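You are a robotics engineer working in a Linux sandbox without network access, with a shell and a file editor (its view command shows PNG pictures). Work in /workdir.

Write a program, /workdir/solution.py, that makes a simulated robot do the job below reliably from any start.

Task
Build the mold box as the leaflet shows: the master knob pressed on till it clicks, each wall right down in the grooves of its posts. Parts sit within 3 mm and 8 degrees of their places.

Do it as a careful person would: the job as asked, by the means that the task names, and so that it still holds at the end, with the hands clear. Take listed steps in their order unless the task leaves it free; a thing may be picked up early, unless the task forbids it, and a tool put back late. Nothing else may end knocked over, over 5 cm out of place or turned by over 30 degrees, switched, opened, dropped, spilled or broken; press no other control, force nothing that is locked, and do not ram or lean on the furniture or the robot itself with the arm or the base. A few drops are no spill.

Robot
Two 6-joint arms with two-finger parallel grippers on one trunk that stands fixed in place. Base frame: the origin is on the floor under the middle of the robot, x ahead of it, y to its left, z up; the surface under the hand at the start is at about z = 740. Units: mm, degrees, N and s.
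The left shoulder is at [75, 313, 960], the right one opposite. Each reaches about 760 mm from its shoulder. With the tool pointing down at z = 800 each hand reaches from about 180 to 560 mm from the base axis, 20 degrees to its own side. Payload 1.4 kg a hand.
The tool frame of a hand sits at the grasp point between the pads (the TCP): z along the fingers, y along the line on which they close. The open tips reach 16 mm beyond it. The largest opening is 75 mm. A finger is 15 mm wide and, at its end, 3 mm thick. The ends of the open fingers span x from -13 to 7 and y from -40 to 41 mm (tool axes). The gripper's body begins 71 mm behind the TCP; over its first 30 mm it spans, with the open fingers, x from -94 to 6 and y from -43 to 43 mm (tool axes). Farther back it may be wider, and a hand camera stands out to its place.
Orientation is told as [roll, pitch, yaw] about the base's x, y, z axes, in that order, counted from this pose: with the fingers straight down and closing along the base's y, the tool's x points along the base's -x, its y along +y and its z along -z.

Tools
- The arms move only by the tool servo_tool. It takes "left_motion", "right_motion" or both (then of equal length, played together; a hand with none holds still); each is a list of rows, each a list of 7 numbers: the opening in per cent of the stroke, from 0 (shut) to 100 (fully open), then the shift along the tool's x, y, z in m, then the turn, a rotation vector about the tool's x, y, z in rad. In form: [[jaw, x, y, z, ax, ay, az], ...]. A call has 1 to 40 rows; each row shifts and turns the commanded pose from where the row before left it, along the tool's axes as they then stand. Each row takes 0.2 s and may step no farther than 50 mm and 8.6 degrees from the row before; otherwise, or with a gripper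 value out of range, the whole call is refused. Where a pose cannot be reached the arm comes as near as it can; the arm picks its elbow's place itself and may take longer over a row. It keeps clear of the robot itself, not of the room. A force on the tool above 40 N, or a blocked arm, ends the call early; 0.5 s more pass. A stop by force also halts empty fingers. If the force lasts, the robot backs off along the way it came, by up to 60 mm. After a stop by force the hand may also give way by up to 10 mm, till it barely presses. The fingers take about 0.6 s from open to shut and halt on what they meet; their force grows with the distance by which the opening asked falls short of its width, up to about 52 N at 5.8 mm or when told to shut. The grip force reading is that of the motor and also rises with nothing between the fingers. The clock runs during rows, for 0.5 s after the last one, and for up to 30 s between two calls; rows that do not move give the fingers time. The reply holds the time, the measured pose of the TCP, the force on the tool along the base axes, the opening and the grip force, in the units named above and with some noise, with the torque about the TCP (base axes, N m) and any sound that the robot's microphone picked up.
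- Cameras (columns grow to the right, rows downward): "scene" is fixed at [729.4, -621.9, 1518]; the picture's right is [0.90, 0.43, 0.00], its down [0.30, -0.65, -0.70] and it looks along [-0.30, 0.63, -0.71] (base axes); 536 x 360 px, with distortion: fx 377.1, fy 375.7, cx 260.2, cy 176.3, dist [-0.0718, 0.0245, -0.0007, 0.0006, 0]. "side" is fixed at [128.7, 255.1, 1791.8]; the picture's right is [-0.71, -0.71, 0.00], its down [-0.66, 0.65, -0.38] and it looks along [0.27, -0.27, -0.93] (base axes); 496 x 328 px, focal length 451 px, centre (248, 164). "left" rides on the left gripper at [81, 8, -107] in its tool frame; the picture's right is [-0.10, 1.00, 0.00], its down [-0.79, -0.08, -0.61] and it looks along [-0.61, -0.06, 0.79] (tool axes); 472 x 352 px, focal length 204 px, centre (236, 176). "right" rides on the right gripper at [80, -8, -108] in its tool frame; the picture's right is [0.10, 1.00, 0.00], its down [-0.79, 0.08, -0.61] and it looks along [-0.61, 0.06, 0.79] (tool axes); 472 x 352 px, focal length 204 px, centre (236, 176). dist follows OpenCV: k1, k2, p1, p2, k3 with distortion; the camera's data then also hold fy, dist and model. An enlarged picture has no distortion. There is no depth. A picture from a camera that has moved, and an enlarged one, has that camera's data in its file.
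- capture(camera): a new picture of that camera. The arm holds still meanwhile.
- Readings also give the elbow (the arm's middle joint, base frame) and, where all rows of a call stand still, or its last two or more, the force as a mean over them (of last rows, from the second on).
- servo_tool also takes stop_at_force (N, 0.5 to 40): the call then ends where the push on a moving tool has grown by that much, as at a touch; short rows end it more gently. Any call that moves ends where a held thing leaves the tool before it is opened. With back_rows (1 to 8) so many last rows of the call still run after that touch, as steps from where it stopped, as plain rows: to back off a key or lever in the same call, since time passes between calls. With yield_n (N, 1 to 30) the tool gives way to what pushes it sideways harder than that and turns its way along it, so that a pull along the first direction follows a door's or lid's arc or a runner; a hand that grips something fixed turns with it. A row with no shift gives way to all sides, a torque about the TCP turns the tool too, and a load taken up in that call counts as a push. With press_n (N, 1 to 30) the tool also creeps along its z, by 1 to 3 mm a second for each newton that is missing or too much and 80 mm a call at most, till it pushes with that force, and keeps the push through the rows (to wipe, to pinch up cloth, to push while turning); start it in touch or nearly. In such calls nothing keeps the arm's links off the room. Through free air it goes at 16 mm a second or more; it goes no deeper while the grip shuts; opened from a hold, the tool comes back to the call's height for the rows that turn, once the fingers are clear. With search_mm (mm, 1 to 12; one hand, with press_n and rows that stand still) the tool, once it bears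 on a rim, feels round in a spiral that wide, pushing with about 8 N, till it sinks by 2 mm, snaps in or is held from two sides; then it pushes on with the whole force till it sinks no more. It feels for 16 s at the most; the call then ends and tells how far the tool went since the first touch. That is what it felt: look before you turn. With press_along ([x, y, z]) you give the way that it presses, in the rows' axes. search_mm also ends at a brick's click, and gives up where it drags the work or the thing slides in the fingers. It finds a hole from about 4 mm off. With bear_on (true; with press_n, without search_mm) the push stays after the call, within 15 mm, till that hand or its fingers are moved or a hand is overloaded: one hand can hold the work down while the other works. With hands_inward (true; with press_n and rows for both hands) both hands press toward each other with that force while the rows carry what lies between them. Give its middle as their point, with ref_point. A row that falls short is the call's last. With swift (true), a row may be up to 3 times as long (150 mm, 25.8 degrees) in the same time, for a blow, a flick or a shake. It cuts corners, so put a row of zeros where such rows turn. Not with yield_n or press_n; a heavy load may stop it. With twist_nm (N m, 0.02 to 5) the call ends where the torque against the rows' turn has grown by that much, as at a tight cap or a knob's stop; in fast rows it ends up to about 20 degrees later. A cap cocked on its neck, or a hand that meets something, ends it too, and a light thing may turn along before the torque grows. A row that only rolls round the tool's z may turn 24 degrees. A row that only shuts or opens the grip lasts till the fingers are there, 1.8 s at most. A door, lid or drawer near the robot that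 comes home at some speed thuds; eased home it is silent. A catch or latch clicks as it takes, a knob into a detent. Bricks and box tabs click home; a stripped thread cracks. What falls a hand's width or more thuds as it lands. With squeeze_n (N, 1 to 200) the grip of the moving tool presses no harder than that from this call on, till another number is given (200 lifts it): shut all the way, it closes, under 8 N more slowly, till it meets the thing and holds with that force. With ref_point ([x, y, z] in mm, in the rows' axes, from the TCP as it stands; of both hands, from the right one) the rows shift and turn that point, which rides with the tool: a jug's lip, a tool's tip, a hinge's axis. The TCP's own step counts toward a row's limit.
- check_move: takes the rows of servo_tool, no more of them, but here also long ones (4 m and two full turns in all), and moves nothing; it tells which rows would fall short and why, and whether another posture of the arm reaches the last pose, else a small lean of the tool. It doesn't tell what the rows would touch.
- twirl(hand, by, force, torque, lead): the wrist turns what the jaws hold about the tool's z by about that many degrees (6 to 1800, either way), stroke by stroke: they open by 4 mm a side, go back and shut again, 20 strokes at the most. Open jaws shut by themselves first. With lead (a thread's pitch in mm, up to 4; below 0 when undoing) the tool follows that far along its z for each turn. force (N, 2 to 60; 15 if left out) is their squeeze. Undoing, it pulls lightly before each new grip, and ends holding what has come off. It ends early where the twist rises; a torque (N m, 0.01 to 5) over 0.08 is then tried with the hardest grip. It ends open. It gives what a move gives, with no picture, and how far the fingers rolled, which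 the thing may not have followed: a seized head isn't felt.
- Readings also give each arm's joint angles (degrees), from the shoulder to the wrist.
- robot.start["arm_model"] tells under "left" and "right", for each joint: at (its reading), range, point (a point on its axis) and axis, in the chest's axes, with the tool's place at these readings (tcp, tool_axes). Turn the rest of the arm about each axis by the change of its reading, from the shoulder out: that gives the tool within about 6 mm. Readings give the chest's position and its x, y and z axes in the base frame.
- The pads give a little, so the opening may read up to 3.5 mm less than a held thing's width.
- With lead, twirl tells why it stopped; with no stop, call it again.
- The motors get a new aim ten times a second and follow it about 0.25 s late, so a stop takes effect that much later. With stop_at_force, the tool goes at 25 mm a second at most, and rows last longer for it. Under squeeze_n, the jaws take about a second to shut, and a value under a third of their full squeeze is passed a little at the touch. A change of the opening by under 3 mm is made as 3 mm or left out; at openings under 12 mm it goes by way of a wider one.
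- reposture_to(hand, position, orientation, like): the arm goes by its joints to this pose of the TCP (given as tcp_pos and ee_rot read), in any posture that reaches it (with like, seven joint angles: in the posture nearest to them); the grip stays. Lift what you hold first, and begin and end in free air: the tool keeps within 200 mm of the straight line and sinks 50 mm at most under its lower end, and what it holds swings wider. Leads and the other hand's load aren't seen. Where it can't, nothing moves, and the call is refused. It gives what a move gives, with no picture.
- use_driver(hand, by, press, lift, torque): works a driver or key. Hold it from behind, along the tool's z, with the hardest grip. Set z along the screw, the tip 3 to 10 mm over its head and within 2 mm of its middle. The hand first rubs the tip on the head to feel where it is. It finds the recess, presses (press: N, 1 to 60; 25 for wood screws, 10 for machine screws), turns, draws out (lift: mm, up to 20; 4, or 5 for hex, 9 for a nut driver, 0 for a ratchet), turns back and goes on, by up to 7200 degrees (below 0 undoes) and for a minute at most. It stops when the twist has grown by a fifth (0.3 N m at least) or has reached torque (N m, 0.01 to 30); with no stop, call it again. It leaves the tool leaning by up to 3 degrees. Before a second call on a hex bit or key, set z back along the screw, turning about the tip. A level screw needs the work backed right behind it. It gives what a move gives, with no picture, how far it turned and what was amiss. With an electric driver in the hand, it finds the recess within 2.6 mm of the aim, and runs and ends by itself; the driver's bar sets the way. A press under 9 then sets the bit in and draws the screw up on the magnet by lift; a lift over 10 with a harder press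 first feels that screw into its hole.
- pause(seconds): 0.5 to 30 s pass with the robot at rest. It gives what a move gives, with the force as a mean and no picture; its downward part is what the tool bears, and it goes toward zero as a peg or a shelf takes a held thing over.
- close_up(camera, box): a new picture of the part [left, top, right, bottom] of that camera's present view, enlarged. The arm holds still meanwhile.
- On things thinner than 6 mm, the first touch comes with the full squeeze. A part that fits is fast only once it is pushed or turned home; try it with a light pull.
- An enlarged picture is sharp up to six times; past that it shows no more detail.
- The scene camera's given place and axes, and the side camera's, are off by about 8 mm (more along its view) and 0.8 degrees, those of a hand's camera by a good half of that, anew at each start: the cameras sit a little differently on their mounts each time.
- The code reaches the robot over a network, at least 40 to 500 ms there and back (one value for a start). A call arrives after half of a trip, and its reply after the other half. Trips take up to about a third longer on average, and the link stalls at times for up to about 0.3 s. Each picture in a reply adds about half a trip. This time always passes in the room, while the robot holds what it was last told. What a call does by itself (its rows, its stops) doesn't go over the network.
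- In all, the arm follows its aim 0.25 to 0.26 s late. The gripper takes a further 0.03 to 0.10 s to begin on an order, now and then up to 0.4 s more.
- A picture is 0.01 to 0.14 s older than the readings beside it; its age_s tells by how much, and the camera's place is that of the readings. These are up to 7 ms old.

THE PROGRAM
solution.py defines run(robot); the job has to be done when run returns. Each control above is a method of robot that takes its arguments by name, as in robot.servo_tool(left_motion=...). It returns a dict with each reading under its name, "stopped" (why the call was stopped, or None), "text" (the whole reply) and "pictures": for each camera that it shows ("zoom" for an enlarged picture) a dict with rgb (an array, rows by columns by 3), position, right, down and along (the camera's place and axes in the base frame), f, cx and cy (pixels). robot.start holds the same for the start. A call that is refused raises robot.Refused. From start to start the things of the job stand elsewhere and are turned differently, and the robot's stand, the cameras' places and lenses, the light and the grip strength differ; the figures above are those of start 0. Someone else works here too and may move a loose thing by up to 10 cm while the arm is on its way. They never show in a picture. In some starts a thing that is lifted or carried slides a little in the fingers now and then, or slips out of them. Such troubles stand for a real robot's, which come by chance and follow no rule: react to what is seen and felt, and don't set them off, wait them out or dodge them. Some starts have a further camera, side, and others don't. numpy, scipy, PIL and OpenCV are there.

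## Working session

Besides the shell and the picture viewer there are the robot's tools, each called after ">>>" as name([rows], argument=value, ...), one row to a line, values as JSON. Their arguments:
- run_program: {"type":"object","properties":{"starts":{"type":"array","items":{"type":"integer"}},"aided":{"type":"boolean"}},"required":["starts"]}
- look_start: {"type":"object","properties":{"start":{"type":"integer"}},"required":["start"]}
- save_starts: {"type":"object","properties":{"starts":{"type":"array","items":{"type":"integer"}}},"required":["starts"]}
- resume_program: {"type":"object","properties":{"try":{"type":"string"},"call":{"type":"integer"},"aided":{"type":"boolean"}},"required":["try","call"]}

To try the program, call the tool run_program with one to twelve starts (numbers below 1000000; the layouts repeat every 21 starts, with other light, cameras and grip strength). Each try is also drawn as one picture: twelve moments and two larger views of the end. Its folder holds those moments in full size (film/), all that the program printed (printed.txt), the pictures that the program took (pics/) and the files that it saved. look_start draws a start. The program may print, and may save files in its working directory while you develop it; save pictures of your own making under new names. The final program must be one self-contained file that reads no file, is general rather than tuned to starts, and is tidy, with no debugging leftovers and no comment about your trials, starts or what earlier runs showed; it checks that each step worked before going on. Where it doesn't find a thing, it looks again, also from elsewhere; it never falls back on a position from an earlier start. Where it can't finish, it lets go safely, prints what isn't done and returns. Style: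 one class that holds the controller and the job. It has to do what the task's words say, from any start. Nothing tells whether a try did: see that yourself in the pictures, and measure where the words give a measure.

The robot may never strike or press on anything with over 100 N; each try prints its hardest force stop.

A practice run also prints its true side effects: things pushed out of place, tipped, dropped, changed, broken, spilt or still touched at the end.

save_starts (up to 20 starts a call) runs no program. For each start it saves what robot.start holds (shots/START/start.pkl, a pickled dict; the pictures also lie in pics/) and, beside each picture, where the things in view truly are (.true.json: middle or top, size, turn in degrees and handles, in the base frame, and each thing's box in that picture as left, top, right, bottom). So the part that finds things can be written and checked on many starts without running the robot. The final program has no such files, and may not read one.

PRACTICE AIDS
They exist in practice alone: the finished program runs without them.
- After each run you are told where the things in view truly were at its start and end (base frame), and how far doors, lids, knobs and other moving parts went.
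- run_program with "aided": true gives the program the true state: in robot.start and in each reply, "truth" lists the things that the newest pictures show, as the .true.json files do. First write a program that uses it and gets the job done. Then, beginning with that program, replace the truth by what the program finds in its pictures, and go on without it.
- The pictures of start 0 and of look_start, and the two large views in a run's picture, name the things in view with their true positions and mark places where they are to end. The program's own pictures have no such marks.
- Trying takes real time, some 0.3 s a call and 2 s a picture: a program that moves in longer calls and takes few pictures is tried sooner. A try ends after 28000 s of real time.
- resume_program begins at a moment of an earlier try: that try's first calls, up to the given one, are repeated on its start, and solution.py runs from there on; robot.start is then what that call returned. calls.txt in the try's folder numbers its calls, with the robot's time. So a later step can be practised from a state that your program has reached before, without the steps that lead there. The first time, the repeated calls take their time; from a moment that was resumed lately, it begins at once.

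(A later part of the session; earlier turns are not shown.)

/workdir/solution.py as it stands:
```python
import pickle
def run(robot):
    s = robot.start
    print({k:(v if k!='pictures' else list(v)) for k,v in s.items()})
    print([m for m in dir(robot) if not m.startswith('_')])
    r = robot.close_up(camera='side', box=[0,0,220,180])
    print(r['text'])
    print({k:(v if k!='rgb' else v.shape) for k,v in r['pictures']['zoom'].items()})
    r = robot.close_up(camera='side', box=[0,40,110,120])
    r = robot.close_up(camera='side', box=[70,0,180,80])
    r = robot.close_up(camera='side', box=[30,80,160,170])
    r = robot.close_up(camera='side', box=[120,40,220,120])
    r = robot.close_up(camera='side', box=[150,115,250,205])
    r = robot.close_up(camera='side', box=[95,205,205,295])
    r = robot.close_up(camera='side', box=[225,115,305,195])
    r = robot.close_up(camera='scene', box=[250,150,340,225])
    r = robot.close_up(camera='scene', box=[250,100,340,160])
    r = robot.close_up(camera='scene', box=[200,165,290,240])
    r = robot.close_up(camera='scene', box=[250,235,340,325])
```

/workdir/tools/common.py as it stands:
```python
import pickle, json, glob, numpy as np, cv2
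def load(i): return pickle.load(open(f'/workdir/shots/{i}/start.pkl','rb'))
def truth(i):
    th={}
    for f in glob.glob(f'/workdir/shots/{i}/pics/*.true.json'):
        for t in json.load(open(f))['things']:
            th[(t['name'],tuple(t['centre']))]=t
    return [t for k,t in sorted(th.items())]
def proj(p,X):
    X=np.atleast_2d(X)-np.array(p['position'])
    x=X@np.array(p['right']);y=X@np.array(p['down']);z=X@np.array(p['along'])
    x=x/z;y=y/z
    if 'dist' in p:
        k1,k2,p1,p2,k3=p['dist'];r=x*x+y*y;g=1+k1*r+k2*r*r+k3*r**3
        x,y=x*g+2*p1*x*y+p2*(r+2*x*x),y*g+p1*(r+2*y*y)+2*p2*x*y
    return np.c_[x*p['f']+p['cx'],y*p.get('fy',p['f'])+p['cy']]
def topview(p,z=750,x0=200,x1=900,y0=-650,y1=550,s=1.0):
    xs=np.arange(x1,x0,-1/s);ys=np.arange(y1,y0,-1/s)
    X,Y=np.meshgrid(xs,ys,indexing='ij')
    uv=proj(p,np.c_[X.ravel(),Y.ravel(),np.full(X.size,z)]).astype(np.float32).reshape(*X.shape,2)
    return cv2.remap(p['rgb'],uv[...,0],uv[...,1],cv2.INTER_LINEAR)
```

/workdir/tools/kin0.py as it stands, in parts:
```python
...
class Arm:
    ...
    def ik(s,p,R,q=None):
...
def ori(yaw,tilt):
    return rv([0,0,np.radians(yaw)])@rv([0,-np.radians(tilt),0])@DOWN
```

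```bash
cd /workdir; python3 - <<'EOF'
import sys; sys.path.insert(0,'tools')
from common import *
from kin0 import *
np.set_printoptions(precision=0,suppress=True,linewidth=200)
s=load(0)
arms={k:Arm(s['arm_model'][k],np.array(s['chest position'])) for k in('left','right')}
def feas(a,p,yaw,tilt):
    R=ori(yaw,tilt)
    for q0 in ([0,50,60,70,90,0],):
        q0=np.radians(np.array(q0,float))
        q,e=a.ik(np.array(p,float),R,q0)
        if e<0.1: return np.degrees(q)
    return None
for side in ('right','left'):
  for yaw in (0,90,-90,180):
    print(side,'yaw',yaw,'  feasible tilt ranges (elbow>=20) ; columns y')
    for x in (485,520,555,600):
        row=[]
        for y in (-160,-110,-50,0,50,110,160):
            ok=[t for t in range(-70,71,5) if (q:=feas(arms[side],[x,y,790],yaw,t)) is not None and q[2]>=20]
            row.append(f"{ok[0]:4d}..{ok[-1]:3d}" if ok else '    -    ')
        print(x,' '.join(row))
EOF
```

```text
right yaw 0   feasible tilt ranges (elbow>=20) ; columns y
485  -10.. 70   -5.. 70    5.. 70   10.. 70   20.. 70   35.. 70   45.. 70
520    0.. 70    5.. 70   10.. 70   20.. 70   25.. 70   40.. 70   55.. 70
555   10.. 70   15.. 70   20.. 70   25.. 70   35.. 70   50.. 70   65.. 70
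600   20.. 70   25.. 70   30.. 70   35.. 70   45.. 70   60.. 70     -    
right yaw 90   feasible tilt ranges (elbow>=20) ; columns y
485  -30.. 70  -20.. 70   -5.. 70   10.. 70   20.. 70   35.. 70   45.. 70
520  -20.. 70   -5.. 70   10.. 70   20.. 70   30.. 70   45.. 70   55.. 70
555    0.. 70   15.. 70   25.. 70   35.. 70   45.. 70   55.. 70   70.. 70
600     -       50.. 70   55.. 70   60.. 70   70.. 70     -         -    
right yaw -90   feasible tilt ranges (elbow>=20) ; columns y
485  -70.. 30  -70.. 20  -65..  5  -50..-15     -         -         -    
520  -60.. 35  -60.. 25  -60.. 10  -55.. -5     -         -         -    
555  -65.. 20  -70.. 10  -70.. -5  -35..-15     -         -         -    
600     -         -      -65..-50  -55..-55     -         -         -    
right yaw 180   feasible tilt ranges (elbow>=20) ; columns y
485     -         -         -         -         -         -         -    
520     -         -         -         -         -         -         -    
555     -         -         -         -         -         -         -    
600     -         -         -         -         -         -         -    
left yaw 0   feasible tilt ranges (elbow>=20) ; columns y
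485   45.. 70   35.. 70   20.. 70   10.. 70    5.. 70   -5.. 70  -10.. 70
520   55.. 70   40.. 70   25.. 70   20.. 70   10.. 70    5.. 70    0.. 70
555   65.. 70   50.. 70   35.. 70   25.. 70   20.. 70   15.. 70   10.. 70
600     -       60.. 70   45.. 70   35.. 70   30.. 70   25.. 70   20.. 70
left yaw 90   feasible tilt ranges (elbow>=20) ; columns y
485     -         -         -      -50..-15  -65..  5  -70.. 20  -70.. 30
520     -         -         -      -55.. -5  -60.. 10  -60.. 25  -60.. 35
555     -         -         -      -35..-15  -70.. -5  -70.. 10  -65.. 20
600     -         -         -      -55..-55  -65..-50     -         -    
left yaw -90   feasible tilt ranges (elbow>=20) ; columns y
485   45.. 70   35.. 70   20.. 70   10.. 70   -5.. 70  -20.. 70  -30.. 70
520   55.. 70   45.. 70   30.. 70   20.. 70   10.. 70   -5.. 70  -20.. 70
555   70.. 70   55.. 70   45.. 70   35.. 70   25.. 70   15.. 70    0.. 70
600     -         -       70.. 70   60.. 70   55.. 70   50.. 70     -    
left yaw 180   feasible tilt ranges (elbow>=20) ; columns y
485     -         -         -         -         -         -         -    
520     -         -         -         -         -         -         -    
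555     -         -         -         -         -         -         -    
600     -         -         -         -         -         -         -    
```

```bash
cd /workdir; mkdir -p exp; cat > exp/base.py <<'EOF'
import numpy as np, pickle
from scipy.spatial.transform import Rotation as Rot
np.set_printoptions(precision=2,suppress=True,linewidth=200)
DOWN=np.diag([-1.,1,-1])
def rv(v): return Rot.from_rotvec(v).as_matrix()
def lg(R): return Rot.from_matrix(R).as_rotvec()
def ori(yaw,tilt): return rv([0,0,np.radians(yaw)])@rv([0,-np.radians(tilt),0])@DOWN
class B:
    def __init__(s,robot):
        s.robot=robot; s.r=robot.start; s.log=[]
        s.cmd={h:s.pose(h) for h in('left','right')}; s.jaw={'left':100,'right':100}
    def pose(s,h):
        return np.array(s.r[h+'_tcp_pos']), Rot.from_euler('xyz',s.r[h+'_ee_rot'],degrees=True).as_matrix()@DOWN
    def go(s,h,p,R=None,jaw=None,step=30,still=0,tag='',**kw):
        p0,R0=s.cmd[h]; p=np.array(p,float); R=R0 if R is None else R
        if jaw is not None: s.jaw[h]=jaw
        w=lg(R0.T@R); n=int(max(1,np.ceil(np.linalg.norm(p-p0)/step),np.ceil(np.degrees(np.linalg.norm(w))/7)))
        rows=[[s.jaw[h],*((R0@rv(w*i/n)).T@(p-p0)/n/1000),*(w/n)] for i in range(n)]+[[s.jaw[h],0,0,0,0,0,0]]*still
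        s.r=s.robot.servo_tool(**{h+'_motion':[[float(v) for v in r] for r in rows]},**kw)
        s.cmd[h]=(p,R); s.note(h,tag)
    def note(s,h,tag):
        pm,Rm=s.pose(h); p,R=s.cmd[h]
        s.log.append(dict(h=h,tag=tag,cmd=(p,R),r={k:v for k,v in s.r.items() if k!='pictures'}))
        print(tag,h[0],'t',s.r['time'],'cmd',p,'err',pm-p,np.degrees(lg(Rm@R.T)),'q',s.r[h+'_joint angles'],'F',s.r[h+'_contact_force'],'w',s.r[h+'_gripper_width'],s.r['stopped'] or '',list(s.r.get('pictures',{})) or '')
    def save(s): pickle.dump(s.log,open('log.pkl','wb'))
EOF
cat > exp/e1.py <<'EOF'
def run(robot):
    b=B(robot); h='right'
    P=np.array([520.,-150,880]); R=ori(0,25)
    b.go(h,P,R); print(b.r['text'])
    b.go(h,P,R,still=3); print(b.r['text'])
    for ax in range(3):
        d=np.eye(3)[ax]
        for k in list(range(1,9))+list(range(7,-9,-1))+list(range(-7,1)):
            b.go(h,P+d*k*1.5,R,tag=f'a{ax}')
    b.save()
EOF
cat exp/base.py exp/e1.py > solution.py
```

```text
(no output)
```

>>> run_program(starts=[0])

```text
start 0: the program ran to its end; ended at 116 s after 98 calls; force stops 0; side effects: none; picture: runs/004_start0/film.png
truly, at the start (base frame, mm): corner post middle [370.0, -3.0, 765.0], turned 109.0 degrees; corner post middle [462.0, -73.0, 765.0], turned -79.0 degrees; corner post middle [415.0, -132.0, 765.0], turned 91.0 degrees; corner post middle [613.0, -291.0, 765.0], turned 82.0 degrees; long mold wall middle [367.0, 267.0, 769.0], turned -72.0 degrees; short mold wall middle [409.0, 281.0, 769.0], turned -72.0 degrees; long mold wall middle [451.0, 294.0, 769.0], turned -72.0 degrees; short mold wall middle [493.0, 307.0, 769.0], turned -72.0 degrees; master knob middle [618.0, -132.0, 755.0], turned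 66.0 degrees; wall holder middle [430.0, 287.0, 748.0], turned -72.0 degrees
truly, at the end (base frame, mm): corner post middle [370.0, -3.0, 765.0], turned 109.0 degrees; corner post middle [462.0, -73.0, 765.0], turned -79.0 degrees; corner post middle [415.0, -132.0, 765.0], turned 91.0 degrees; corner post middle [613.0, -291.0, 765.0], turned 82.0 degrees; long mold wall middle [367.0, 267.0, 769.0], turned -72.0 degrees; short mold wall middle [409.0, 281.0, 769.0], turned -72.0 degrees; long mold wall middle [451.0, 294.0, 769.0], turned -72.0 degrees; short mold wall middle [493.0, 307.0, 769.0], turned -72.0 degrees; master knob middle [618.0, -132.0, 755.0], turned 66.0 degrees; leaflet middle [778.0, 65.0, 873.0], turned -94.0 degrees; wall holder middle [430.0, 287.0, 748.0], turned -72.0 degrees
.] err [ 0.1 -0.6  2.8] [ 0.09 -0.    0.04] q [19.1, 36.7, 0.0, 78.9, 40.5, 97.8, 17.4] F [-7.2, -2.8, -0.2] w 75.0  
a2 r t 98.0 cmd [ 520.  -150.   878.5] err [0.  0.3 3.3] [ 0.18 -0.2   0.18] q [19.2, 36.7, 0.0, 79.2, 40.1, 97.9, 17.4] F [6.0, 2.5, 2.2] w 75.0  
a2 r t 99.1 cmd [ 520. -150.  877.] err [0.3 0.3 3.5] [ 0.18 -0.1   0.18] q [19.2, 36.9, 0.0, 79.2, 40.0, 97.9, 17.4] F [-1.5, 0.3, 0.1] w 75.0  
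a2 r t 100.3 cmd [ 520.  -150.   875.5] err [0.6 0.1 3.5] [ 0.18 -0.2   0.18] q [19.2, 36.9, 0.0, 79.5, 39.5, 97.9, 17.4] F [1.8, 1.2, 1.5] w 75.0  
a2 r t 101.4 cmd [ 520. -150.  874.] err [0.4 0.6 2.7] [ 0.18 -0.2   0.18] q [19.2, 37.1, 0.0, 79.8, 39.1, 97.9, 17.4] F [7.0, 2.6, 1.0] w 75.0  
a2 r t 102.6 cmd [ 520.  -150.   872.5] err [0.6 0.  2.7] [ 0.18 -0.2   0.18] q [19.2, 37.1, 0.0, 80.0, 38.8, 97.9, 17.4] F [6.7, 3.0, 1.4] w 75.0  
a2 r t 103.7 cmd [ 520. -150.  871.] err [0.9 0.5 3. ] [ 0.18 -0.2   0.18] q [19.2, 37.3, 0.0, 80.1, 38.7, 97.9, 17.4] F [-0.3, -0.7, 0.5] w 75.0  
a2 r t 104.8 cmd [ 520.  -150.   869.5] err [0.2 0.1 3.2] [ 0.18 -0.2   0.18] q [19.2, 37.3, 0.0, 80.4, 38.4, 97.9, 17.4] F [-0.4, 0.1, 0.8] w 75.0  
a2 r t 106.0 cmd [ 520. -150.  868.] err [0.6 0.3 2.8] [ 0.09 -0.1   0.14] q [19.2, 37.5, 0.0, 80.4, 38.2, 97.9, 17.4] F [0.1, -1.4, 0.0] w 75.0  
a2 r t 107.2 cmd [ 520.  -150.   869.5] err [0.2 0.2 1.1] [0.09 0.   0.14] q [19.2, 37.5, 0.0, 80.5, 38.2, 97.9, 17.4] F [1.3, 0.4, 1.1] w 75.0  
a2 r t 108.3 cmd [ 520. -150.  871.] err [ 0.3 -0.1 -0.4] [0.09 0.   0.14] q [19.2, 37.5, 0.0, 80.5, 38.2, 97.9, 17.4] F [-1.2, -0.7, -0.1] w 75.0  
a2 r t 109.5 cmd [ 520.  -150.   872.5] err [ 0.  -0.1 -1.9] [0.09 0.1  0.14] q [19.2, 37.5, 0.0, 80.4, 38.3, 97.9, 17.4] F [-1.3, -1.0, -1.0] w 75.0  
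a2 r t 110.6 cmd [ 520. -150.  874.] err [-0.6 -0.6 -3.3] [-0.   0.2  0.1] q [19.2, 37.5, 0.0, 80.4, 38.5, 97.8, 17.4] F [-0.9, -0.9, -0.9] w 75.0  
a2 r t 111.8 cmd [ 520.  -150.   875.5] err [-0.1 -0.9 -2.6] [0.  0.2 0. ] q [19.1, 37.4, 0.0, 80.0, 39.0, 97.8, 17.4] F [3.5, 1.6, -1.4] w 75.0  
a2 r t 112.9 cmd [ 520. -150.  877.] err [-1.1 -0.5 -4.5] [-0.09  0.4   0.16] q [19.2, 37.5, 0.0, 80.0, 39.2, 97.9, 17.4] F [-0.3, -0.3, 0.1] w 75.0  
a2 r t 114.1 cmd [ 520.  -150.   878.5] err [-1.3 -0.4 -5.2] [-0.09  0.5   0.16] q [19.2, 37.4, 0.0, 79.8, 39.5, 97.9, 17.4] F [-1.0, -0.7, -1.1] w 75.0  
a2 r t 115.3 cmd [ 520. -150.  880.] err [-1.8 -0.5 -5.8] [-0.09  0.6   0.16] q [19.2, 37.4, 0.0, 79.6, 39.7, 97.9, 17.4] F [0.0, 0.5, -1.1] w 75.0
```

```bash
cd /workdir; ls runs; cat $(ls -d runs/* | tail -1)/printed.txt | cut -c1-220 | sed 's/cmd//;s/ w 75.0//'
```

```text
002_start0
004_start0
 r t 3.4  [ 520. -150.  880.] err [-1.2 -1.4  1.3] [0.09 0.1  0.14] q [19.1, 36.6, 0.0, 79.4, 40.3, 97.8, 17.3] F [-8.9, -3.8, -1.1]  
time: 3.4
left_tcp_pos: [240.9, 486.1, 1020.9]
left_ee_rot: [0.7, -0.1, 0.2]
left_contact_force: [1.3, 0.3, 0.1]
left_ft_torque: [-0.03, 0.01, -0.02]
left_gripper_width: 75.0
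left_grasp_force: 0.1
left_joint angles: [-39.4, 4.4, 0.0, 90.7, 84.4, 90.5, -39.2]
left_elbow: [91.1, 324.9, 1223.1]
right_tcp_pos: [518.8, -151.4, 881.3]
right_ee_rot: [0.1, -24.9, 0.1]
right_contact_force: [-8.9, -3.8, -1.1]
right_ft_torque: [0.03, -0.02, 0.07]
right_gripper_width: 75.0
right_grasp_force: 0.1
right_joint angles: [19.1, 36.6, 0.0, 79.4, 40.3, 97.8, 17.3]
right_elbow: [227.9, -242.0, 1172.2]
right joints allow a turn about the tool's z of: [100.0, -140.0]
chest position: [0.2, 0.0, 960.0]
chest axes: [[1.0, 0.0, 0.0], [0.0, 1.0, 0.0], [0.0, 0.0, 1.0]]
 r t 5.1  [ 520. -150.  880.] err [-1.  -1.3  1.6] [0.09 0.1  0.24] q [19.1, 36.5, 0.0, 79.4, 40.3, 97.7, 17.3] F [-0.6, -0.8, -0.2]  
time: 5.1
left_tcp_pos: [241.0, 486.0, 1020.9]
left_ee_rot: [0.7, -0.1, 0.1]
left_contact_force: [-0.5, 0.1, 0.3]
left_mean force: [0.44, 0.11, 0.05]
left_ft_torque: [0.02, -0.01, -0.03]
left_gripper_width: 75.0
left_grasp_force: 0.1
left_joint angles: [-39.4, 4.4, 0.0, 90.7, 84.4, 90.5, -39.2]
left_elbow: [91.1, 324.9, 1223.1]
right_tcp_pos: [519.0, -151.3, 881.6]
right_ee_rot: [0.1, -24.9, 0.2]
right_contact_force: [-0.6, -0.8, -0.2]
right_mean force: [-0.74, -0.16, 0.21]
right_ft_torque: [0.0, 0.01, 0.05]
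right_gripper_width: 75.0
right_grasp_force: 0.0
right_joint angles: [19.1, 36.5, 0.0, 79.4, 40.3, 97.7, 17.3]
right_elbow: [226.9, -242.0, 1171.9]
right joints allow a turn about the tool's z of: [100.0, -140.0]
chest position: [0.2, 0.0, 960.0]
chest axes: [[1.0, 0.0, 0.0], [0.0, 1.0, 0.0], [0.0, 0.0, 1.0]]
a0 r t 6.3  [ 521.5 -150.   880. ] err [-0.4 -2.1  0.6] [0.18 0.1  0.08] q [18.9, 37.0, 0.0, 78.9, 40.3, 97.7, 17.2] F [-9.1, -3.3, -1.6]  
a0 r t 7.5  [ 523. -150.  880.] err [ 0.1 -0.5  1.5] [ 0.18 -0.1   0.18] q [19.0, 37.4, 0.0, 78.2, 40.4, 97.7, 17.2] F [-3.4, -2.1, -1.0]  
a0 r t 8.6  [ 524.5 -150.   880. ] err [-0.1 -0.1  1.1] [ 0.18 -0.2   0.08] q [19.0, 37.6, 0.0, 77.9, 40.4, 97.7, 17.2] F [-2.9, -0.9, 0.2]  
a0 r t 9.8  [ 526. -150.  880.] err [-0.3  0.3  0.7] [ 0.18 -0.2   0.18] q [19.0, 38.0, 0.0, 77.3, 40.7, 97.7, 17.2] F [-2.0, -0.9, -0.6]  
a0 r t 10.9  [ 527.5 -150.   880. ] err [-0.5  0.5  1.5] [ 0.18 -0.2   0.08] q [19.0, 38.2, 0.0, 76.7, 41.0, 97.7, 17.2] F [-3.3, -1.4, 0.0]  
a0 r t 12.1  [ 529. -150.  880.] err [-0.3  0.3  1.8] [ 0.18 -0.2   0.08] q [18.9, 38.6, 0.0, 76.1, 41.3, 97.7, 17.2] F [-6.6, -3.0, -1.3]  
a0 r t 13.3  [ 530.5 -150.   880. ] err [-0.4  0.6  1.1] [ 0.18 -0.2   0.08] q [18.9, 39.0, 0.0, 75.5, 41.4, 97.7, 17.2] F [-5.3, -2.1, 0.1]  
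a0 r t 14.4  [ 532. -150.  880.] err [-0.4  1.1  1.8] [ 0.18 -0.2   0.08] q [18.9, 39.4, 0.0, 74.8, 41.7, 97.7, 17.2] F [-6.9, -2.4, -1.1]  
a0 r t 15.6  [ 530.5 -150.   880. ] err [1.  0.9 2.1] [ 0.18 -0.2  -0.02] q [18.8, 39.3, 0.0, 74.9, 41.7, 97.7, 17.2] F [3.3, 1.1, 0.7]  
a0 r t 16.7  [ 529. -150.  880.] err [-0.7  0.5 -1.9] [-0.   0.4  0.1] q [18.9, 39.3, 0.0, 75.7, 41.6, 97.7, 17.2] F [3.8, 1.2, 1.0]  
a0 r t 17.9  [ 527.5 -150.   880. ] err [-1.   0.2 -3. ] [-0.09  0.6   0.06] q [18.9, 39.1, 0.0, 76.2, 41.5, 97.7, 17.2] F [2.8, 2.2, -0.5]  
a0 r t 19.0  [ 526. -150.  880.] err [-0.2  0.5 -3. ] [-0.09  0.6   0.16] q [19.0, 38.9, 0.0, 76.5, 41.4, 97.7, 17.2] F [2.9, 1.0, -0.2]  
a0 r t 20.4  [ 524.5 -150.   880. ] err [-0.4 -0.1 -3.9] [-0.09  0.6   0.16] q [19.0, 38.6, 0.0, 77.2, 41.0, 97.7, 17.2] F [3.5, 1.3, 0.2]  
a0 r t 21.4  [ 523. -150.  880.] err [-0.8 -0.1 -3.1] [-0.   0.5  0.2] q [19.1, 38.0, 0.0, 77.9, 40.7, 97.8, 17.3] F [7.7, 2.3, 0.1]  
a0 r t 22.6  [ 521.5 -150.   880. ] err [ 0.3 -0.4 -3.1] [-0.   0.5  0.2] q [19.1, 37.9, 0.0, 78.2, 40.6, 97.7, 17.3] F [3.6, 0.5, -0.2]  
a0 r t 23.7  [ 520. -150.  880.] err [-0.2 -0.7 -3.5] [-0.   0.5  0.2] q [19.1, 37.6, 0.0, 78.9, 40.3, 97.8, 17.4] F [3.0, 1.2, 0.2]  
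a0 r t 24.9  [ 518.5 -150.   880. ] err [-0.3 -0.6 -3.5] [-0.09  0.6   0.16] q [19.2, 37.2, 0.0, 79.5, 40.1, 97.8, 17.4] F [3.8, 1.0, 0.3]  
a0 r t 26.0  [ 517. -150.  880.] err [ 0.  -0.8 -3. ] [-0.09  0.6   0.06] q [19.2, 36.9, 0.0, 79.8, 40.1, 97.8, 17.5] F [9.3, 2.9, -0.7]  
a0 r t 27.1  [ 515.5 -150.   880. ] err [ 0.2 -0.8 -2.5] [-0.   0.5  0.1] q [19.3, 36.5, 0.0, 80.4, 39.8, 97.9, 17.5] F [9.1, 3.0, 0.1]  
a0 r t 28.3  [ 514. -150.  880.] err [-0.6 -0.6 -3.4] [-0.09  0.6   0.16] q [19.4, 36.1, 0.0, 81.2, 39.5, 97.9, 17.6] F [3.7, 0.9, 0.3]  
a0 r t 29.4  [ 512.5 -150.   880. ] err [-0.4 -0.4 -3.2] [-0.09  0.6   0.16] q [19.5, 35.9, 0.0, 81.4, 39.5, 97.9, 17.7] F [3.1, 0.7, -0.4]  
a0 r t 30.5  [ 511. -150.  880.] err [-0.8 -0.4 -3.1] [-0.09  0.6   0.16] q [19.5, 35.5, 0.0, 82.1, 39.2, 97.9, 17.7] F [3.1, 1.5, 0.0]  
a0 r t 31.6  [ 509.5 -150.   880. ] err [-1.  -0.8 -3.8] [-0.09  0.6   0.16] q [19.6, 35.1, 0.0, 82.8, 38.9, 98.0, 17.8] F [3.1, 1.3, 0.0]  
a0 r t 32.7  [ 508. -150.  880.] err [-0.4 -0.4 -3.7] [-0.09  0.6   0.16] q [19.7, 34.9, 0.0, 83.1, 38.8, 98.0, 17.9] F [3.1, 0.7, -0.8]  
a0 r t 33.9  [ 509.5 -150.   880. ] err [-1.7 -1.4 -3.8] [-0.09  0.6   0.06] q [19.5, 35.0, 0.0, 83.1, 38.8, 98.0, 17.8] F [-7.1, -2.7, -1.3]  
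a0 r t 35.0  [ 511. -150.  880.] err [-1.8 -0.4 -2.3] [-0.   0.3  0.1] q [19.6, 35.0, 0.0, 82.8, 38.8, 98.0, 17.8] F [-2.2, -0.8, -0.9]  
a0 r t 36.1  [ 512.5 -150.   880. ] err [-0.8 -0.1 -0.1] [0.18 0.   0.08] q [19.6, 35.1, 0.0, 82.2, 38.8, 98.0, 17.8] F [-2.0, -1.0, 0.3]  
a0 r t 37.2  [ 514. -150.  880.] err [-0.2  0.6  0.1] [ 0.18 -0.2   0.08] q [19.5, 35.4, 0.0, 81.6, 39.0, 98.0, 17.8] F [-4.1, -1.8, -0.7]  
a0 r t 38.3  [ 515.5 -150.   880. ] err [-0.9  0.9  0.8] [ 0.18 -0.2  -0.02] q [19.5, 35.7, 0.0, 81.1, 39.3, 98.0, 17.8] F [-4.4, -1.3, -0.9]  
a0 r t 39.5  [ 517. -150.  880.] err [-1.1  0.5  1. ] [ 0.18 -0.2  -0.02] q [19.4, 35.9, 0.0, 80.7, 39.4, 98.0, 17.8] F [-5.7, -1.4, 0.1]  
a0 r t 40.7  [ 518.5 -150.   880. ] err [-1.1  0.9  1.4] [ 0.18 -0.2  -0.02] q [19.4, 36.2, 0.0, 80.1, 39.7, 98.0, 17.8] F [-4.3, -2.0, -1.6]  
a0 r t 41.8  [ 520. -150.  880.] err [-1.2  0.9  1.1] [ 0.18 -0.2  -0.02] q [19.4, 36.5, 0.0, 79.7, 39.8, 98.0, 17.7] F [-3.0, -0.6, -1.0]  
a1 r t 42.9  [ 520.  -148.5  880. ] err [-0.5  1.3  0.9] [ 0.18 -0.2   0.08] q [19.6, 36.8, 0.0, 79.1, 40.1, 98.0, 17.8] F [-3.3, -1.5, 0.6]  
a1 r t 44.1  [ 520. -147.  880.] err [-0.4 -0.2  1.1] [ 0.18 -0.2   0.08] q [19.6, 36.8, 0.0, 79.1, 40.1, 98.0, 17.8] F [-3.1, -1.5, 0.0]  
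a1 r t 45.2  [ 520.  -145.5  880. ] err [ 0.2 -0.9  0.8] [ 0.18 -0.2   0.18] q [19.6, 37.1, 0.0, 78.9, 40.2, 98.0, 17.8] F [-3.2, -1.6, 0.1]  
a1 r t 46.3  [ 520. -144.  880.] err [ 0.1 -0.7  0.8] [ 0.18 -0.1   0.18] q [19.8, 37.3, 0.0, 78.5, 40.4, 98.1, 18.0] F [-3.4, -1.3, -0.4]  
a1 r t 47.5  [ 520.  -142.5  880. ] err [-0.2 -1.   1. ] [ 0.18 -0.1   0.18] q [20.0, 37.3, 0.0, 78.5, 40.4, 98.2, 18.1] F [-1.2, -0.7, 0.1]  
a1 r t 48.6  [ 520. -141.  880.] err [ 0.  -0.7  1.2] [ 0.18 -0.2   0.18] q [20.2, 37.4, 0.0, 78.1, 40.6, 98.2, 18.3] F [-3.0, -1.9, -0.6]  
a1 r t 49.7  [ 520.  -139.5  880. ] err [ 0.3 -1.   1. ] [ 0.18 -0.2   0.18] q [20.3, 37.6, 0.0, 77.9, 40.7, 98.3, 18.4] F [2.3, 0.8, -0.7]  
a1 r t 50.8  [ 520. -138.  880.] err [ 0.1 -1.   0.7] [ 0.18 -0.2   0.28] q [20.5, 37.7, 0.0, 77.8, 40.7, 98.3, 18.5] F [-1.3, -1.1, -0.6]  
a1 r t 51.9  [ 520.  -139.5  880. ] err [0.4 0.8 1. ] [ 0.18 -0.2   0.28] q [20.5, 37.7, 0.0, 77.8, 40.7, 98.3, 18.6] F [1.0, -0.5, -0.5]  
a1 r t 53.1  [ 520. -141.  880.] err [0.8 0.7 1. ] [ 0.18 -0.2   0.08] q [20.3, 37.7, 0.0, 77.8, 40.7, 98.3, 18.5] F [1.4, 0.9, 1.2]  
a1 r t 54.3  [ 520.  -142.5  880. ] err [0.7 1.8 0.9] [ 0.18 -0.2   0.08] q [20.3, 37.7, 0.0, 77.8, 40.7, 98.3, 18.5] F [0.8, 1.2, 0.7]  
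a1 r t 55.4  [ 520. -144.  880.] err [0.1 2.  0. ] [ 0.09 -0.    0.04] q [20.2, 37.6, 0.0, 78.0, 40.7, 98.3, 18.4] F [1.9, 1.1, 1.1]  
a1 r t 56.5  [ 520.  -145.5  880. ] err [ 0.4  2.1 -0.2] [0. 0. 0.] q [20.0, 37.7, 0.0, 78.0, 40.7, 98.3, 18.3] F [2.0, 1.3, -0.6]  
a1 r t 57.7  [ 520. -147.  880.] err [-0.3  1.4 -1.7] [-0.09  0.2  -0.04] q [19.8, 37.6, 0.0, 78.4, 40.6, 98.3, 18.1] F [2.4, 1.2, 1.0]  
a1 r t 58.9  [ 520.  -148.5  880. ] err [-0.9  1.1 -3.4] [-0.18  0.4  -0.08] q [19.6, 37.6, 0.0, 78.8, 40.3, 98.3, 17.9] F [2.6, 2.3, -0.7]  
a1 r t 60.0  [ 520. -150.  880.] err [-1.   0.  -3.2] [-0.27  0.4  -0.13] q [19.4, 37.4, 0.0, 79.1, 40.3, 98.3, 17.7] F [2.6, 1.3, -0.7]  
a1 r t 61.1  [ 520.  -151.5  880. ] err [-1.   0.  -3.4] [-0.36  0.4  -0.17] q [19.2, 37.3, 0.0, 79.3, 40.2, 98.2, 17.6] F [1.8, 0.3, 0.4]  
a1 r t 62.3  [ 520. -153.  880.] err [-1.1 -0.1 -3.2] [-0.36  0.4  -0.17] q [19.0, 37.1, 0.0, 79.5, 40.1, 98.2, 17.4] F [3.0, 2.4, 0.6]  
a1 r t 63.5  [ 520.  -154.5  880. ] err [-1.1  0.2 -3.3] [-0.36  0.4  -0.17] q [18.9, 37.0, 0.0, 79.6, 40.1, 98.1, 17.3] F [2.8, 2.0, 0.1]  
a1 r t 64.5  [ 520. -156.  880.] err [-1.2  0.6 -2.9] [-0.36  0.4  -0.17] q [18.7, 36.9, 0.0, 79.8, 40.0, 98.0, 17.1] F [2.2, 1.7, 0.4]  
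a1 r t 65.8  [ 520.  -157.5  880. ] err [-1.2  0.3 -3.3] [-0.36  0.4  -0.07] q [18.5, 36.8, 0.0, 80.1, 39.8, 97.9, 16.9] F [4.7, 2.7, -0.3]  
a1 r t 66.9  [ 520. -159.  880.] err [-1.3  0.1 -2.6] [-0.36  0.4  -0.07] q [18.3, 36.6, 0.0, 80.2, 39.8, 97.9, 16.7] F [5.4, 2.6, -0.4]  
a1 r t 68.0  [ 520.  -160.5  880. ] err [-1.3  0.6 -2.9] [-0.36  0.5  -0.07] q [18.2, 36.6, 0.0, 80.3, 39.8, 97.8, 16.6] F [4.3, 1.5, 0.8]  
a1 r t 69.1  [ 520. -162.  880.] err [-1.  -0.4 -2.7] [-0.36  0.5  -0.17] q [17.9, 36.5, 0.0, 80.5, 39.7, 97.7, 16.3] F [2.4, 1.6, 0.3]  
a1 r t 70.3  [ 520.  -160.5  880. ] err [-1.6  0.  -3.2] [-0.36  0.4   0.03] q [18.1, 36.5, 0.0, 80.6, 39.6, 97.7, 16.4] F [-0.9, -1.0, -0.7]  
a1 r t 71.5  [ 520. -159.  880.] err [-1.4 -1.8 -3.2] [-0.36  0.4   0.03] q [18.1, 36.5, 0.0, 80.6, 39.6, 97.7, 16.4] F [-0.9, -0.7, -1.6]  
a1 r t 72.7  [ 520.  -157.5  880. ] err [-1.6 -2.3 -2.9] [-0.36  0.4   0.03] q [18.2, 36.5, 0.0, 80.6, 39.6, 97.7, 16.5] F [-0.3, -0.4, -0.2]  
a1 r t 73.8  [ 520. -156.  880.] err [-0.8 -1.9 -1.3] [-0.18  0.2   0.12] q [18.4, 36.5, 0.0, 80.2, 39.6, 97.8, 16.6] F [-1.9, -1.9, -0.4]  
a1 r t 75.1  [ 520.  -154.5  880. ] err [-0.7 -1.  -0.5] [-0.09 -0.    0.16] q [18.6, 36.5, 0.0, 80.0, 39.7, 97.8, 16.8] F [-1.5, -1.4, 0.0]  
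a1 r t 76.2  [ 520. -153.  880.] err [-0.5 -1.6 -0.3] [ 0.  -0.   0.1] q [18.7, 36.5, 0.0, 79.9, 39.7, 97.8, 17.0] F [-7.8, -4.0, -1.2]  
a1 r t 77.4  [ 520.  -151.5  880. ] err [-0.5 -0.7  0.8] [ 0.09 -0.2   0.14] q [19.0, 36.5, 0.0, 79.7, 39.7, 97.8, 17.2] F [-2.2, -1.7, -0.5]  
a1 r t 78.6  [ 520. -150.  880.] err [-0.1 -0.4  0.9] [ 0.09 -0.1   0.14] q [19.2, 36.7, 0.0, 79.4, 39.9, 97.8, 17.4] F [-3.2, -1.9, -0.7]  
a2 r t 79.7  [ 520.  -150.   881.5] err [-0.7 -1.1 -0.1] [ 0.09 -0.    0.04] q [19.1, 36.7, 0.0, 79.3, 40.3, 97.8, 17.4] F [-5.5, -0.5, -2.8]  
a2 r t 80.9  [ 520. -150.  883.] err [-1.3 -0.9 -1.7] [-0.   0.2  0.1] q [19.2, 36.7, 0.0, 79.3, 40.5, 97.8, 17.4] F [-2.3, -1.0, -1.0]  
a2 r t 82.0  [ 520.  -150.   884.5] err [-1.1 -0.6 -2.3] [-0.   0.2  0.1] q [19.2, 36.7, 0.0, 79.0, 40.7, 97.8, 17.4] F [-2.3, -1.3, 0.0]  
a2 r t 83.1  [ 520. -150.  886.] err [-0.5 -0.5 -2. ] [0.09 0.1  0.14] q [19.2, 36.7, 0.0, 78.6, 41.0, 97.8, 17.4] F [-3.7, -1.6, -1.6]  
a2 r t 84.3  [ 520.  -150.   887.5] err [-1.3 -0.7 -2.9] [-0.   0.3  0.1] q [19.2, 36.7, 0.0, 78.5, 41.3, 97.8, 17.4] F [-0.9, -0.1, -0.7]  
a2 r t 85.4  [ 520. -150.  889.] err [-1.5 -0.4 -3. ] [-0.   0.3  0.2] q [19.2, 36.7, 0.0, 78.2, 41.7, 97.9, 17.4] F [-1.2, -0.9, -1.0]  
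a2 r t 86.6  [ 520.  -150.   890.5] err [-0.8 -0.3 -3.4] [-0.   0.3  0.1] q [19.2, 36.7, 0.0, 77.9, 41.9, 97.8, 17.4] F [-0.7, -0.1, -1.3]  
a2 r t 87.7  [ 520. -150.  892.] err [-1.7 -0.7 -4.8] [-0.09  0.5   0.16] q [19.2, 36.6, 0.0, 77.9, 42.2, 97.8, 17.4] F [0.2, -0.3, -1.5]  
a2 r t 88.8  [ 520.  -150.   890.5] err [-1.7 -0.7 -3.5] [-0.09  0.5   0.16] q [19.2, 36.7, 0.0, 77.9, 42.2, 97.8, 17.4] F [1.3, 0.6, -0.2]  
a2 r t 90.0  [ 520. -150.  889.] err [-1.5 -0.5 -2.1] [-0.09  0.5   0.16] q [19.2, 36.7, 0.0, 77.9, 42.1, 97.8, 17.4] F [-2.8, -0.9, -0.9]  
a2 r t 91.1  [ 520.  -150.   887.5] err [-1.1 -0.5 -0.3] [-0.   0.4  0.2] q [19.2, 36.7, 0.0, 77.9, 42.0, 97.8, 17.4] F [1.1, -0.6, 0.4]  
a2 r t 92.2  [ 520. -150.  886.] err [-0.4 -0.3  0.8] [0.09 0.1  0.14] q [19.2, 36.6, 0.0, 78.1, 41.5, 97.8, 17.4] F [6.6, 2.1, 1.4]  
a2 r t 93.4  [ 520.  -150.   884.5] err [-0.5 -0.3  1.2] [0.09 0.1  0.14] q [19.2, 36.7, 0.0, 78.3, 41.3, 97.8, 17.4] F [0.5, 0.6, 0.4]  
a2 r t 94.5  [ 520. -150.  883.] err [-0.1  0.   2. ] [0.09 0.   0.14] q [19.2, 36.7, 0.0, 78.5, 41.1, 97.8, 17.4] F [1.4, 0.2, 0.8]  
a2 r t 95.7  [ 520.  -150.   881.5] err [0.5 0.2 3. ] [ 0.09 -0.1   0.14] q [19.2, 36.7, 0.0, 78.6, 40.8, 97.9, 17.4] F [-0.5, 0.2, 0.9]  
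a2 r t 96.9  [ 520. -150.  880.] err [ 0.1 -0.6  2.8] [ 0.09 -0.    0.04] q [19.1, 36.7, 0.0, 78.9, 40.5, 97.8, 17.4] F [-7.2, -2.8, -0.2]  
a2 r t 98.0  [ 520.  -150.   878.5] err [0.  0.3 3.3] [ 0.18 -0.2   0.18] q [19.2, 36.7, 0.0, 79.2, 40.1, 97.9, 17.4] F [6.0, 2.5, 2.2]  
a2 r t 99.1  [ 520. -150.  877.] err [0.3 0.3 3.5] [ 0.18 -0.1   0.18] q [19.2, 36.9, 0.0, 79.2, 40.0, 97.9, 17.4] F [-1.5, 0.3, 0.1]  
a2 r t 100.3  [ 520.  -150.   875.5] err [0.6 0.1 3.5] [ 0.18 -0.2   0.18] q [19.2, 36.9, 0.0, 79.5, 39.5, 97.9, 17.4] F [1.8, 1.2, 1.5]  
a2 r t 101.4  [ 520. -150.  874.] err [0.4 0.6 2.7] [ 0.18 -0.2   0.18] q [19.2, 37.1, 0.0, 79.8, 39.1, 97.9, 17.4] F [7.0, 2.6, 1.0]  
a2 r t 102.6  [ 520.  -150.   872.5] err [0.6 0.  2.7] [ 0.18 -0.2   0.18] q [19.2, 37.1, 0.0, 80.0, 38.8, 97.9, 17.4] F [6.7, 3.0, 1.4]  
a2 r t 103.7  [ 520. -150.  871.] err [0.9 0.5 3. ] [ 0.18 -0.2   0.18] q [19.2, 37.3, 0.0, 80.1, 38.7, 97.9, 17.4] F [-0.3, -0.7, 0.5]  
a2 r t 104.8  [ 520.  -150.   869.5] err [0.2 0.1 3.2] [ 0.18 -0.2   0.18] q [19.2, 37.3, 0.0, 80.4, 38.4, 97.9, 17.4] F [-0.4, 0.1, 0.8]  
a2 r t 106.0  [ 520. -150.  868.] err [0.6 0.3 2.8] [ 0.09 -0.1   0.14] q [19.2, 37.5, 0.0, 80.4, 38.2, 97.9, 17.4] F [0.1, -1.4, 0.0]  
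a2 r t 107.2  [ 520.  -150.   869.5] err [0.2 0.2 1.1] [0.09 0.   0.14] q [19.2, 37.5, 0.0, 80.5, 38.2, 97.9, 17.4] F [1.3, 0.4, 1.1]  
a2 r t 108.3  [ 520. -150.  871.] err [ 0.3 -0.1 -0.4] [0.09 0.   0.14] q [19.2, 37.5, 0.0, 80.5, 38.2, 97.9, 17.4] F [-1.2, -0.7, -0.1]  
a2 r t 109.5  [ 520.  -150.   872.5] err [ 0.  -0.1 -1.9] [0.09 0.1  0.14] q [19.2, 37.5, 0.0, 80.4, 38.3, 97.9, 17.4] F [-1.3, -1.0, -1.0]  
a2 r t 110.6  [ 520. -150.  874.] err [-0.6 -0.6 -3.3] [-0.   0.2  0.1] q [19.2, 37.5, 0.0, 80.4, 38.5, 97.8, 17.4] F [-0.9, -0.9, -0.9]  
a2 r t 111.8  [ 520.  -150.   875.5] err [-0.1 -0.9 -2.6] [0.  0.2 0. ] q [19.1, 37.4, 0.0, 80.0, 39.0, 97.8, 17.4] F [3.5, 1.6, -1.4]  
a2 r t 112.9  [ 520. -150.  877.] err [-1.1 -0.5 -4.5] [-0.09  0.4   0.16] q [19.2, 37.5, 0.0, 80.0, 39.2, 97.9, 17.4] F [-0.3, -0.3, 0.1]  
a2 r t 114.1  [ 520.  -150.   878.5] err [-1.3 -0.4 -5.2] [-0.09  0.5   0.16] q [19.2, 37.4, 0.0, 79.8, 39.5, 97.9, 17.4] F [-1.0, -0.7, -1.1]  
a2 r t 115.3  [ 520. -150.  880.] err [-1.8 -0.5 -5.8] [-0.09  0.6   0.16] q [19.2, 37.4, 0.0, 79.6, 39.7, 97.9, 17.4] F [0.0, 0.5, -1.1]  
```

```bash
cd /workdir; cat >> exp/base.py <<'EOF'
    def cap(s,cam,name):
        r=s.robot.capture(camera=cam); p=r['pictures'][cam]; s.pics[name]=dict(p,r={k:v for k,v in r.items() if k!='pictures'}); return p
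    def zoom(s,cam,X,mm,name):
        p=s.last[cam] if cam in('scene','side') else s.camof(cam)
        d=np.array(X)-p['position']; z=d@p['along']; u=d@p['right']/z*p['f']+p['cx']; v=d@p['down']/z*p['f']+p['cy']
        H,W=s.last[cam]['rgb'].shape[:2]; w=max(W/6,mm/z*p['f'])/2; hh=w*H/W
        u=np.clip(u,w,W-w); v=np.clip(v,hh,H-hh)
        r=s.robot.close_up(camera=cam,box=[float(u-w),float(v-hh),float(u+w),float(v+hh)]); p=r['pictures']['zoom']; s.pics[name]=dict(p,r={k:v for k,v in r.items() if k!='pictures'}); return p
    def camof(s,h):
        p,R=s.pose(h); c=s.mount[h]
        return dict(s.last[h],position=p+R@c[0],right=R@c[1],down=R@c[2],along=R@c[3])
    def init(s):
        s.pics={}; s.last=dict(s.robot.start['pictures']); s.mount={}
        for h in('left','right'):
            p,R=s.pose(h); c=s.last[h]; s.mount[h]=[R.T@(c['position']-p)]+[R.T@c[k] for k in('right','down','along')]
        return s
    def savepics(s): pickle.dump(s.pics,open('pics.pkl','wb'))
EOF
cat > exp/e2.py <<'EOF'
def run(robot):
    b=B(robot).init(); h='right'
    R=ori(1,20); P=np.array([415.,-132,778])
    b.go(h,P+[0,0,120],R); b.cap(h,'a1')
    b.go(h,P-50*R[:,2],R,jaw=70); b.cap(h,'a2'); b.zoom(h,P-[0,0,13],110,'a3')
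    b.go(h,P,R,step=15); b.cap(h,'a4'); b.zoom(h,P-[0,0,10],110,'a5')
    b.go(h,P,R,jaw=0,still=3); b.zoom(h,P-[0,0,10],110,'a6'); print(b.r['text'])
    b.go(h,P+[0,0,100],R); b.zoom(h,P+[0,0,90],110,'a7'); b.cap(h,'a8')
    b.go(h,[400,-60,950],ori(90,50)); b.go(h,[400,-40,950],ori(90,110))
    b.go('left',[400,130,1000],ori(-90,50)); b.cap('left','b1')
    b.zoom('left',[400,-5,950],40,'b2')
    b.zoom('left',[400,-60,950],200,'b3')
    b.zoom('side',[400,-100,950],300,'b4')
    b.zoom('scene',[400,-100,950],300,'b5')
    b.go('left',[400,60,960],ori(-90,50),jaw=100); b.cap('left','b6');b.zoom('left',[400,-5,950],40,'b7')
    b.go('left',[380,130,1000],ori(-90,50))
    b.go('left',[480,60,860],ori(0,20)); b.cap('left','c1'); b.zoom('left',[520,48,750],200,'c2')
    b.go('left',[480,60,800],ori(0,20)); b.cap('left','c3'); b.zoom('left',[482,48,750],40,'c4');b.zoom('left',[520,48,750],40,'c5');b.zoom('left',[482,-2,750],40,'c6')
    b.savepics()
EOF
cat exp/base.py exp/e2.py > solution.py
cat > tools/showp.py <<'EOF'
import sys,pickle,glob,numpy as np,cv2
run=sys.argv[1]
if run=='last': run=sorted(glob.glob('/workdir/runs/*'))[-1]
P=pickle.load(open(run+'/pics.pkl','rb'))
cols=int(sys.argv[2]); sc=float(sys.argv[3]); names=sys.argv[4:] or list(P)
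ims=[]
for n in names:
    im=cv2.resize(P[n]['rgb'],None,fx=sc,fy=sc,interpolation=cv2.INTER_CUBIC); c=np.zeros((int(360*sc)+1,int(500*sc),3),np.uint8); im=im[:c.shape[0],:c.shape[1]]; c[:im.shape[0],:im.shape[1]]=im
    cv2.putText(c,n,(5,18),0,0.6,(255,255,0),1); ims.append(c)
while len(ims)%cols: ims.append(ims[0]*0)
cv2.imwrite('/workdir/tmp/a.png',np.vstack([np.hstack(ims[k:k+cols]) for k in range(0,len(ims),cols)])[...,::-1])
EOF
```

```text
(no output)
```

>>> run_program(starts=[0])

```text
start 0: the program ran to its end; ended at 42 s after 33 calls; force stops 0; side effects: mb post2 is still touched; picture: runs/005_start0/film.png
truly, at the start (base frame, mm): corner post middle [370.0, -3.0, 765.0], turned 109.0 degrees; corner post middle [462.0, -73.0, 765.0], turned -79.0 degrees; corner post middle [415.0, -132.0, 765.0], turned 91.0 degrees; corner post middle [613.0, -291.0, 765.0], turned 82.0 degrees; long mold wall middle [367.0, 267.0, 769.0], turned -72.0 degrees; short mold wall middle [409.0, 281.0, 769.0], turned -72.0 degrees; long mold wall middle [451.0, 294.0, 769.0], turned -72.0 degrees; short mold wall middle [493.0, 307.0, 769.0], turned -72.0 degrees; master knob middle [618.0, -132.0, 755.0], turned 66.0 degrees; wall holder middle [430.0, 287.0, 748.0], turned -72.0 degrees
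truly, at the end (base frame, mm): corner post middle [370.0, -3.0, 765.0], turned 109.0 degrees; corner post middle [462.0, -73.0, 765.0], turned -79.0 degrees; corner post middle [402.0, -32.0, 947.0], turned -180.0 degrees; corner post middle [613.0, -291.0, 765.0], turned 82.0 degrees; long mold wall middle [367.0, 267.0, 769.0], turned -72.0 degrees; short mold wall middle [409.0, 281.0, 769.0], turned -72.0 degrees; long mold wall middle [451.0, 294.0, 769.0], turned -72.0 degrees; short mold wall middle [493.0, 307.0, 769.0], turned -72.0 degrees; master knob middle [618.0, -132.0, 755.0], turned 66.0 degrees; wall holder middle [430.0, 287.0, 748.0], turned -72.0 degrees; leaflet middle [778.0, 65.0, 873.0], turned -94.0 degrees
42.5, 98.0, 23.9] F [-0.2, -0.6, 1.5] w 75.0  
 r t 5.3 cmd [ 397.9  -132.3   824.98] err [ 1.4  -0.    2.72] [ 0.19 -0.2  -0.03] q [27.3, 23.6, 0.0, 111.9, 26.1, 98.6, 24.9] F [4.1, 1.2, 0.4] w 52.9  
 r t 8.3 cmd [ 415. -132.  778.] err [-2.9 -1.3  0. ] [-0.29  0.2  -0.1 ] q [26.4, 32.4, 0.0, 111.7, 18.1, 98.6, 24.1] F [-1.9, -0.5, 1.2] w 52.9  
 r t 11.8 cmd [ 415. -132.  778.] err [-1.  -0.2  0.3] [-0.09 -0.   -0.13] q [26.4, 32.5, 0.0, 111.5, 17.9, 98.6, 24.1] F [-2.0, -0.4, 0.8] w 21.2  
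time: 11.8
left_tcp_pos: [241.0, 486.0, 1021.0]
left_ee_rot: [0.7, -0.1, 0.1]
left_contact_force: [-0.1, 0.4, -0.1]
left_mean force: [-0.06, 0.03, -0.22]
left_ft_torque: [0.0, 0.02, -0.02]
left_gripper_width: 75.0
left_grasp_force: 0.1
left_joint angles: [-39.3, 4.4, 0.0, 90.7, 84.4, 90.5, -39.2]
left_elbow: [91.1, 324.9, 1223.1]
right_tcp_pos: [414.0, -132.2, 778.3]
right_ee_rot: [-0.1, -20.0, 0.9]
right_contact_force: [-2.0, -0.4, 0.8]
right_mean force: [-1.85, -0.37, 0.67]
right_ft_torque: [-0.01, 0.03, -0.02]
right_gripper_width: 21.2
right_grasp_force: 51.8
right_joint angles: [26.4, 32.5, 0.0, 111.5, 17.9, 98.6, 24.1]
right_elbow: [205.0, -228.0, 1183.0]
right joints allow a turn about the tool's z of: [90.0, -150.0]
chest position: [0.2, 0.0, 960.0]
chest axes: [[1.0, 0.0, 0.0], [0.0, 1.0, 0.0], [0.0, 0.0, 1.0]]
 r t 14.3 cmd [ 415. -132.  878.] err [-2.8  0.  -5.1] [-0.39  0.49  0.06] q [26.6, 22.2, 0.0, 102.3, 37.9, 98.6, 24.1] F [-4.6, -2.6, -2.2] w 21.2  
 r t 19.2 cmd [400. -60. 950.] err [-0.2 -0.3 -0.1] [ 0.1  -0.19 -0.33] q [22.5, 15.3, 0.0, 101.5, 38.1, 45.1, -56.8] F [2.4, 1.4, 0.7] w 21.0  
 r t 21.5 cmd [400. -40. 950.] err [ 1.4 -3.4  2.5] [-16.5    0.04  -0.3 ] q [14.5, 30.5, 0.0, 133.4, -87.3, 15.1, 13.1] F [-2.6, -0.9, 1.9] w 21.2  
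 l t 25.5 cmd [ 400.  130. 1000.] err [-2.3  1.1 -0.3] [0.2  0.32 0.22] q [11.8, 12.2, 0.0, 92.8, 61.4, 41.6, -71.7] F [1.1, 1.1, 0.7] w 75.0  
 l t 30.5 cmd [400.  60. 960.] err [ 0.9 -0.7  4.2] [-0.5  -0.38 -0.34] q [22.4, 15.2, 0.0, 98.6, 41.5, 44.5, -57.5] F [0.9, 1.2, 3.6] w 75.0  
 l t 33.2 cmd [ 380.  130. 1000.] err [-0.8 -1.1 -3.7] [ 0.2   0.58 -0.09] q [12.7, 8.5, 0.0, 97.9, 59.6, 41.7, -70.8] F [0.8, -0.9, -2.6] w 75.0  
 l t 37.0 cmd [480.  60. 860.] err [-0.8  0.4  2.1] [-0.38 -0.2  -0.24] q [30.6, 42.6, 0.0, 72.8, 46.9, 99.8, 28.9] F [-8.3, 6.4, -1.4] w 75.0  
 l t 39.6 cmd [480.  60. 800.] err [ 0.9 -1.5  4.6] [-0.47 -0.3  -0.07] q [30.7, 47.1, 0.0, 78.5, 36.5, 99.8, 29.1] F [-1.1, 0.4, 2.2] w 75.0
```

```bash
cd /workdir; ls $(ls -d runs/* | tail -1); python3 tools/showp.py last 4 1.0
```

```text
calls.txt
film
film.png
pics
pics.pkl
printed.txt
solution.py
```

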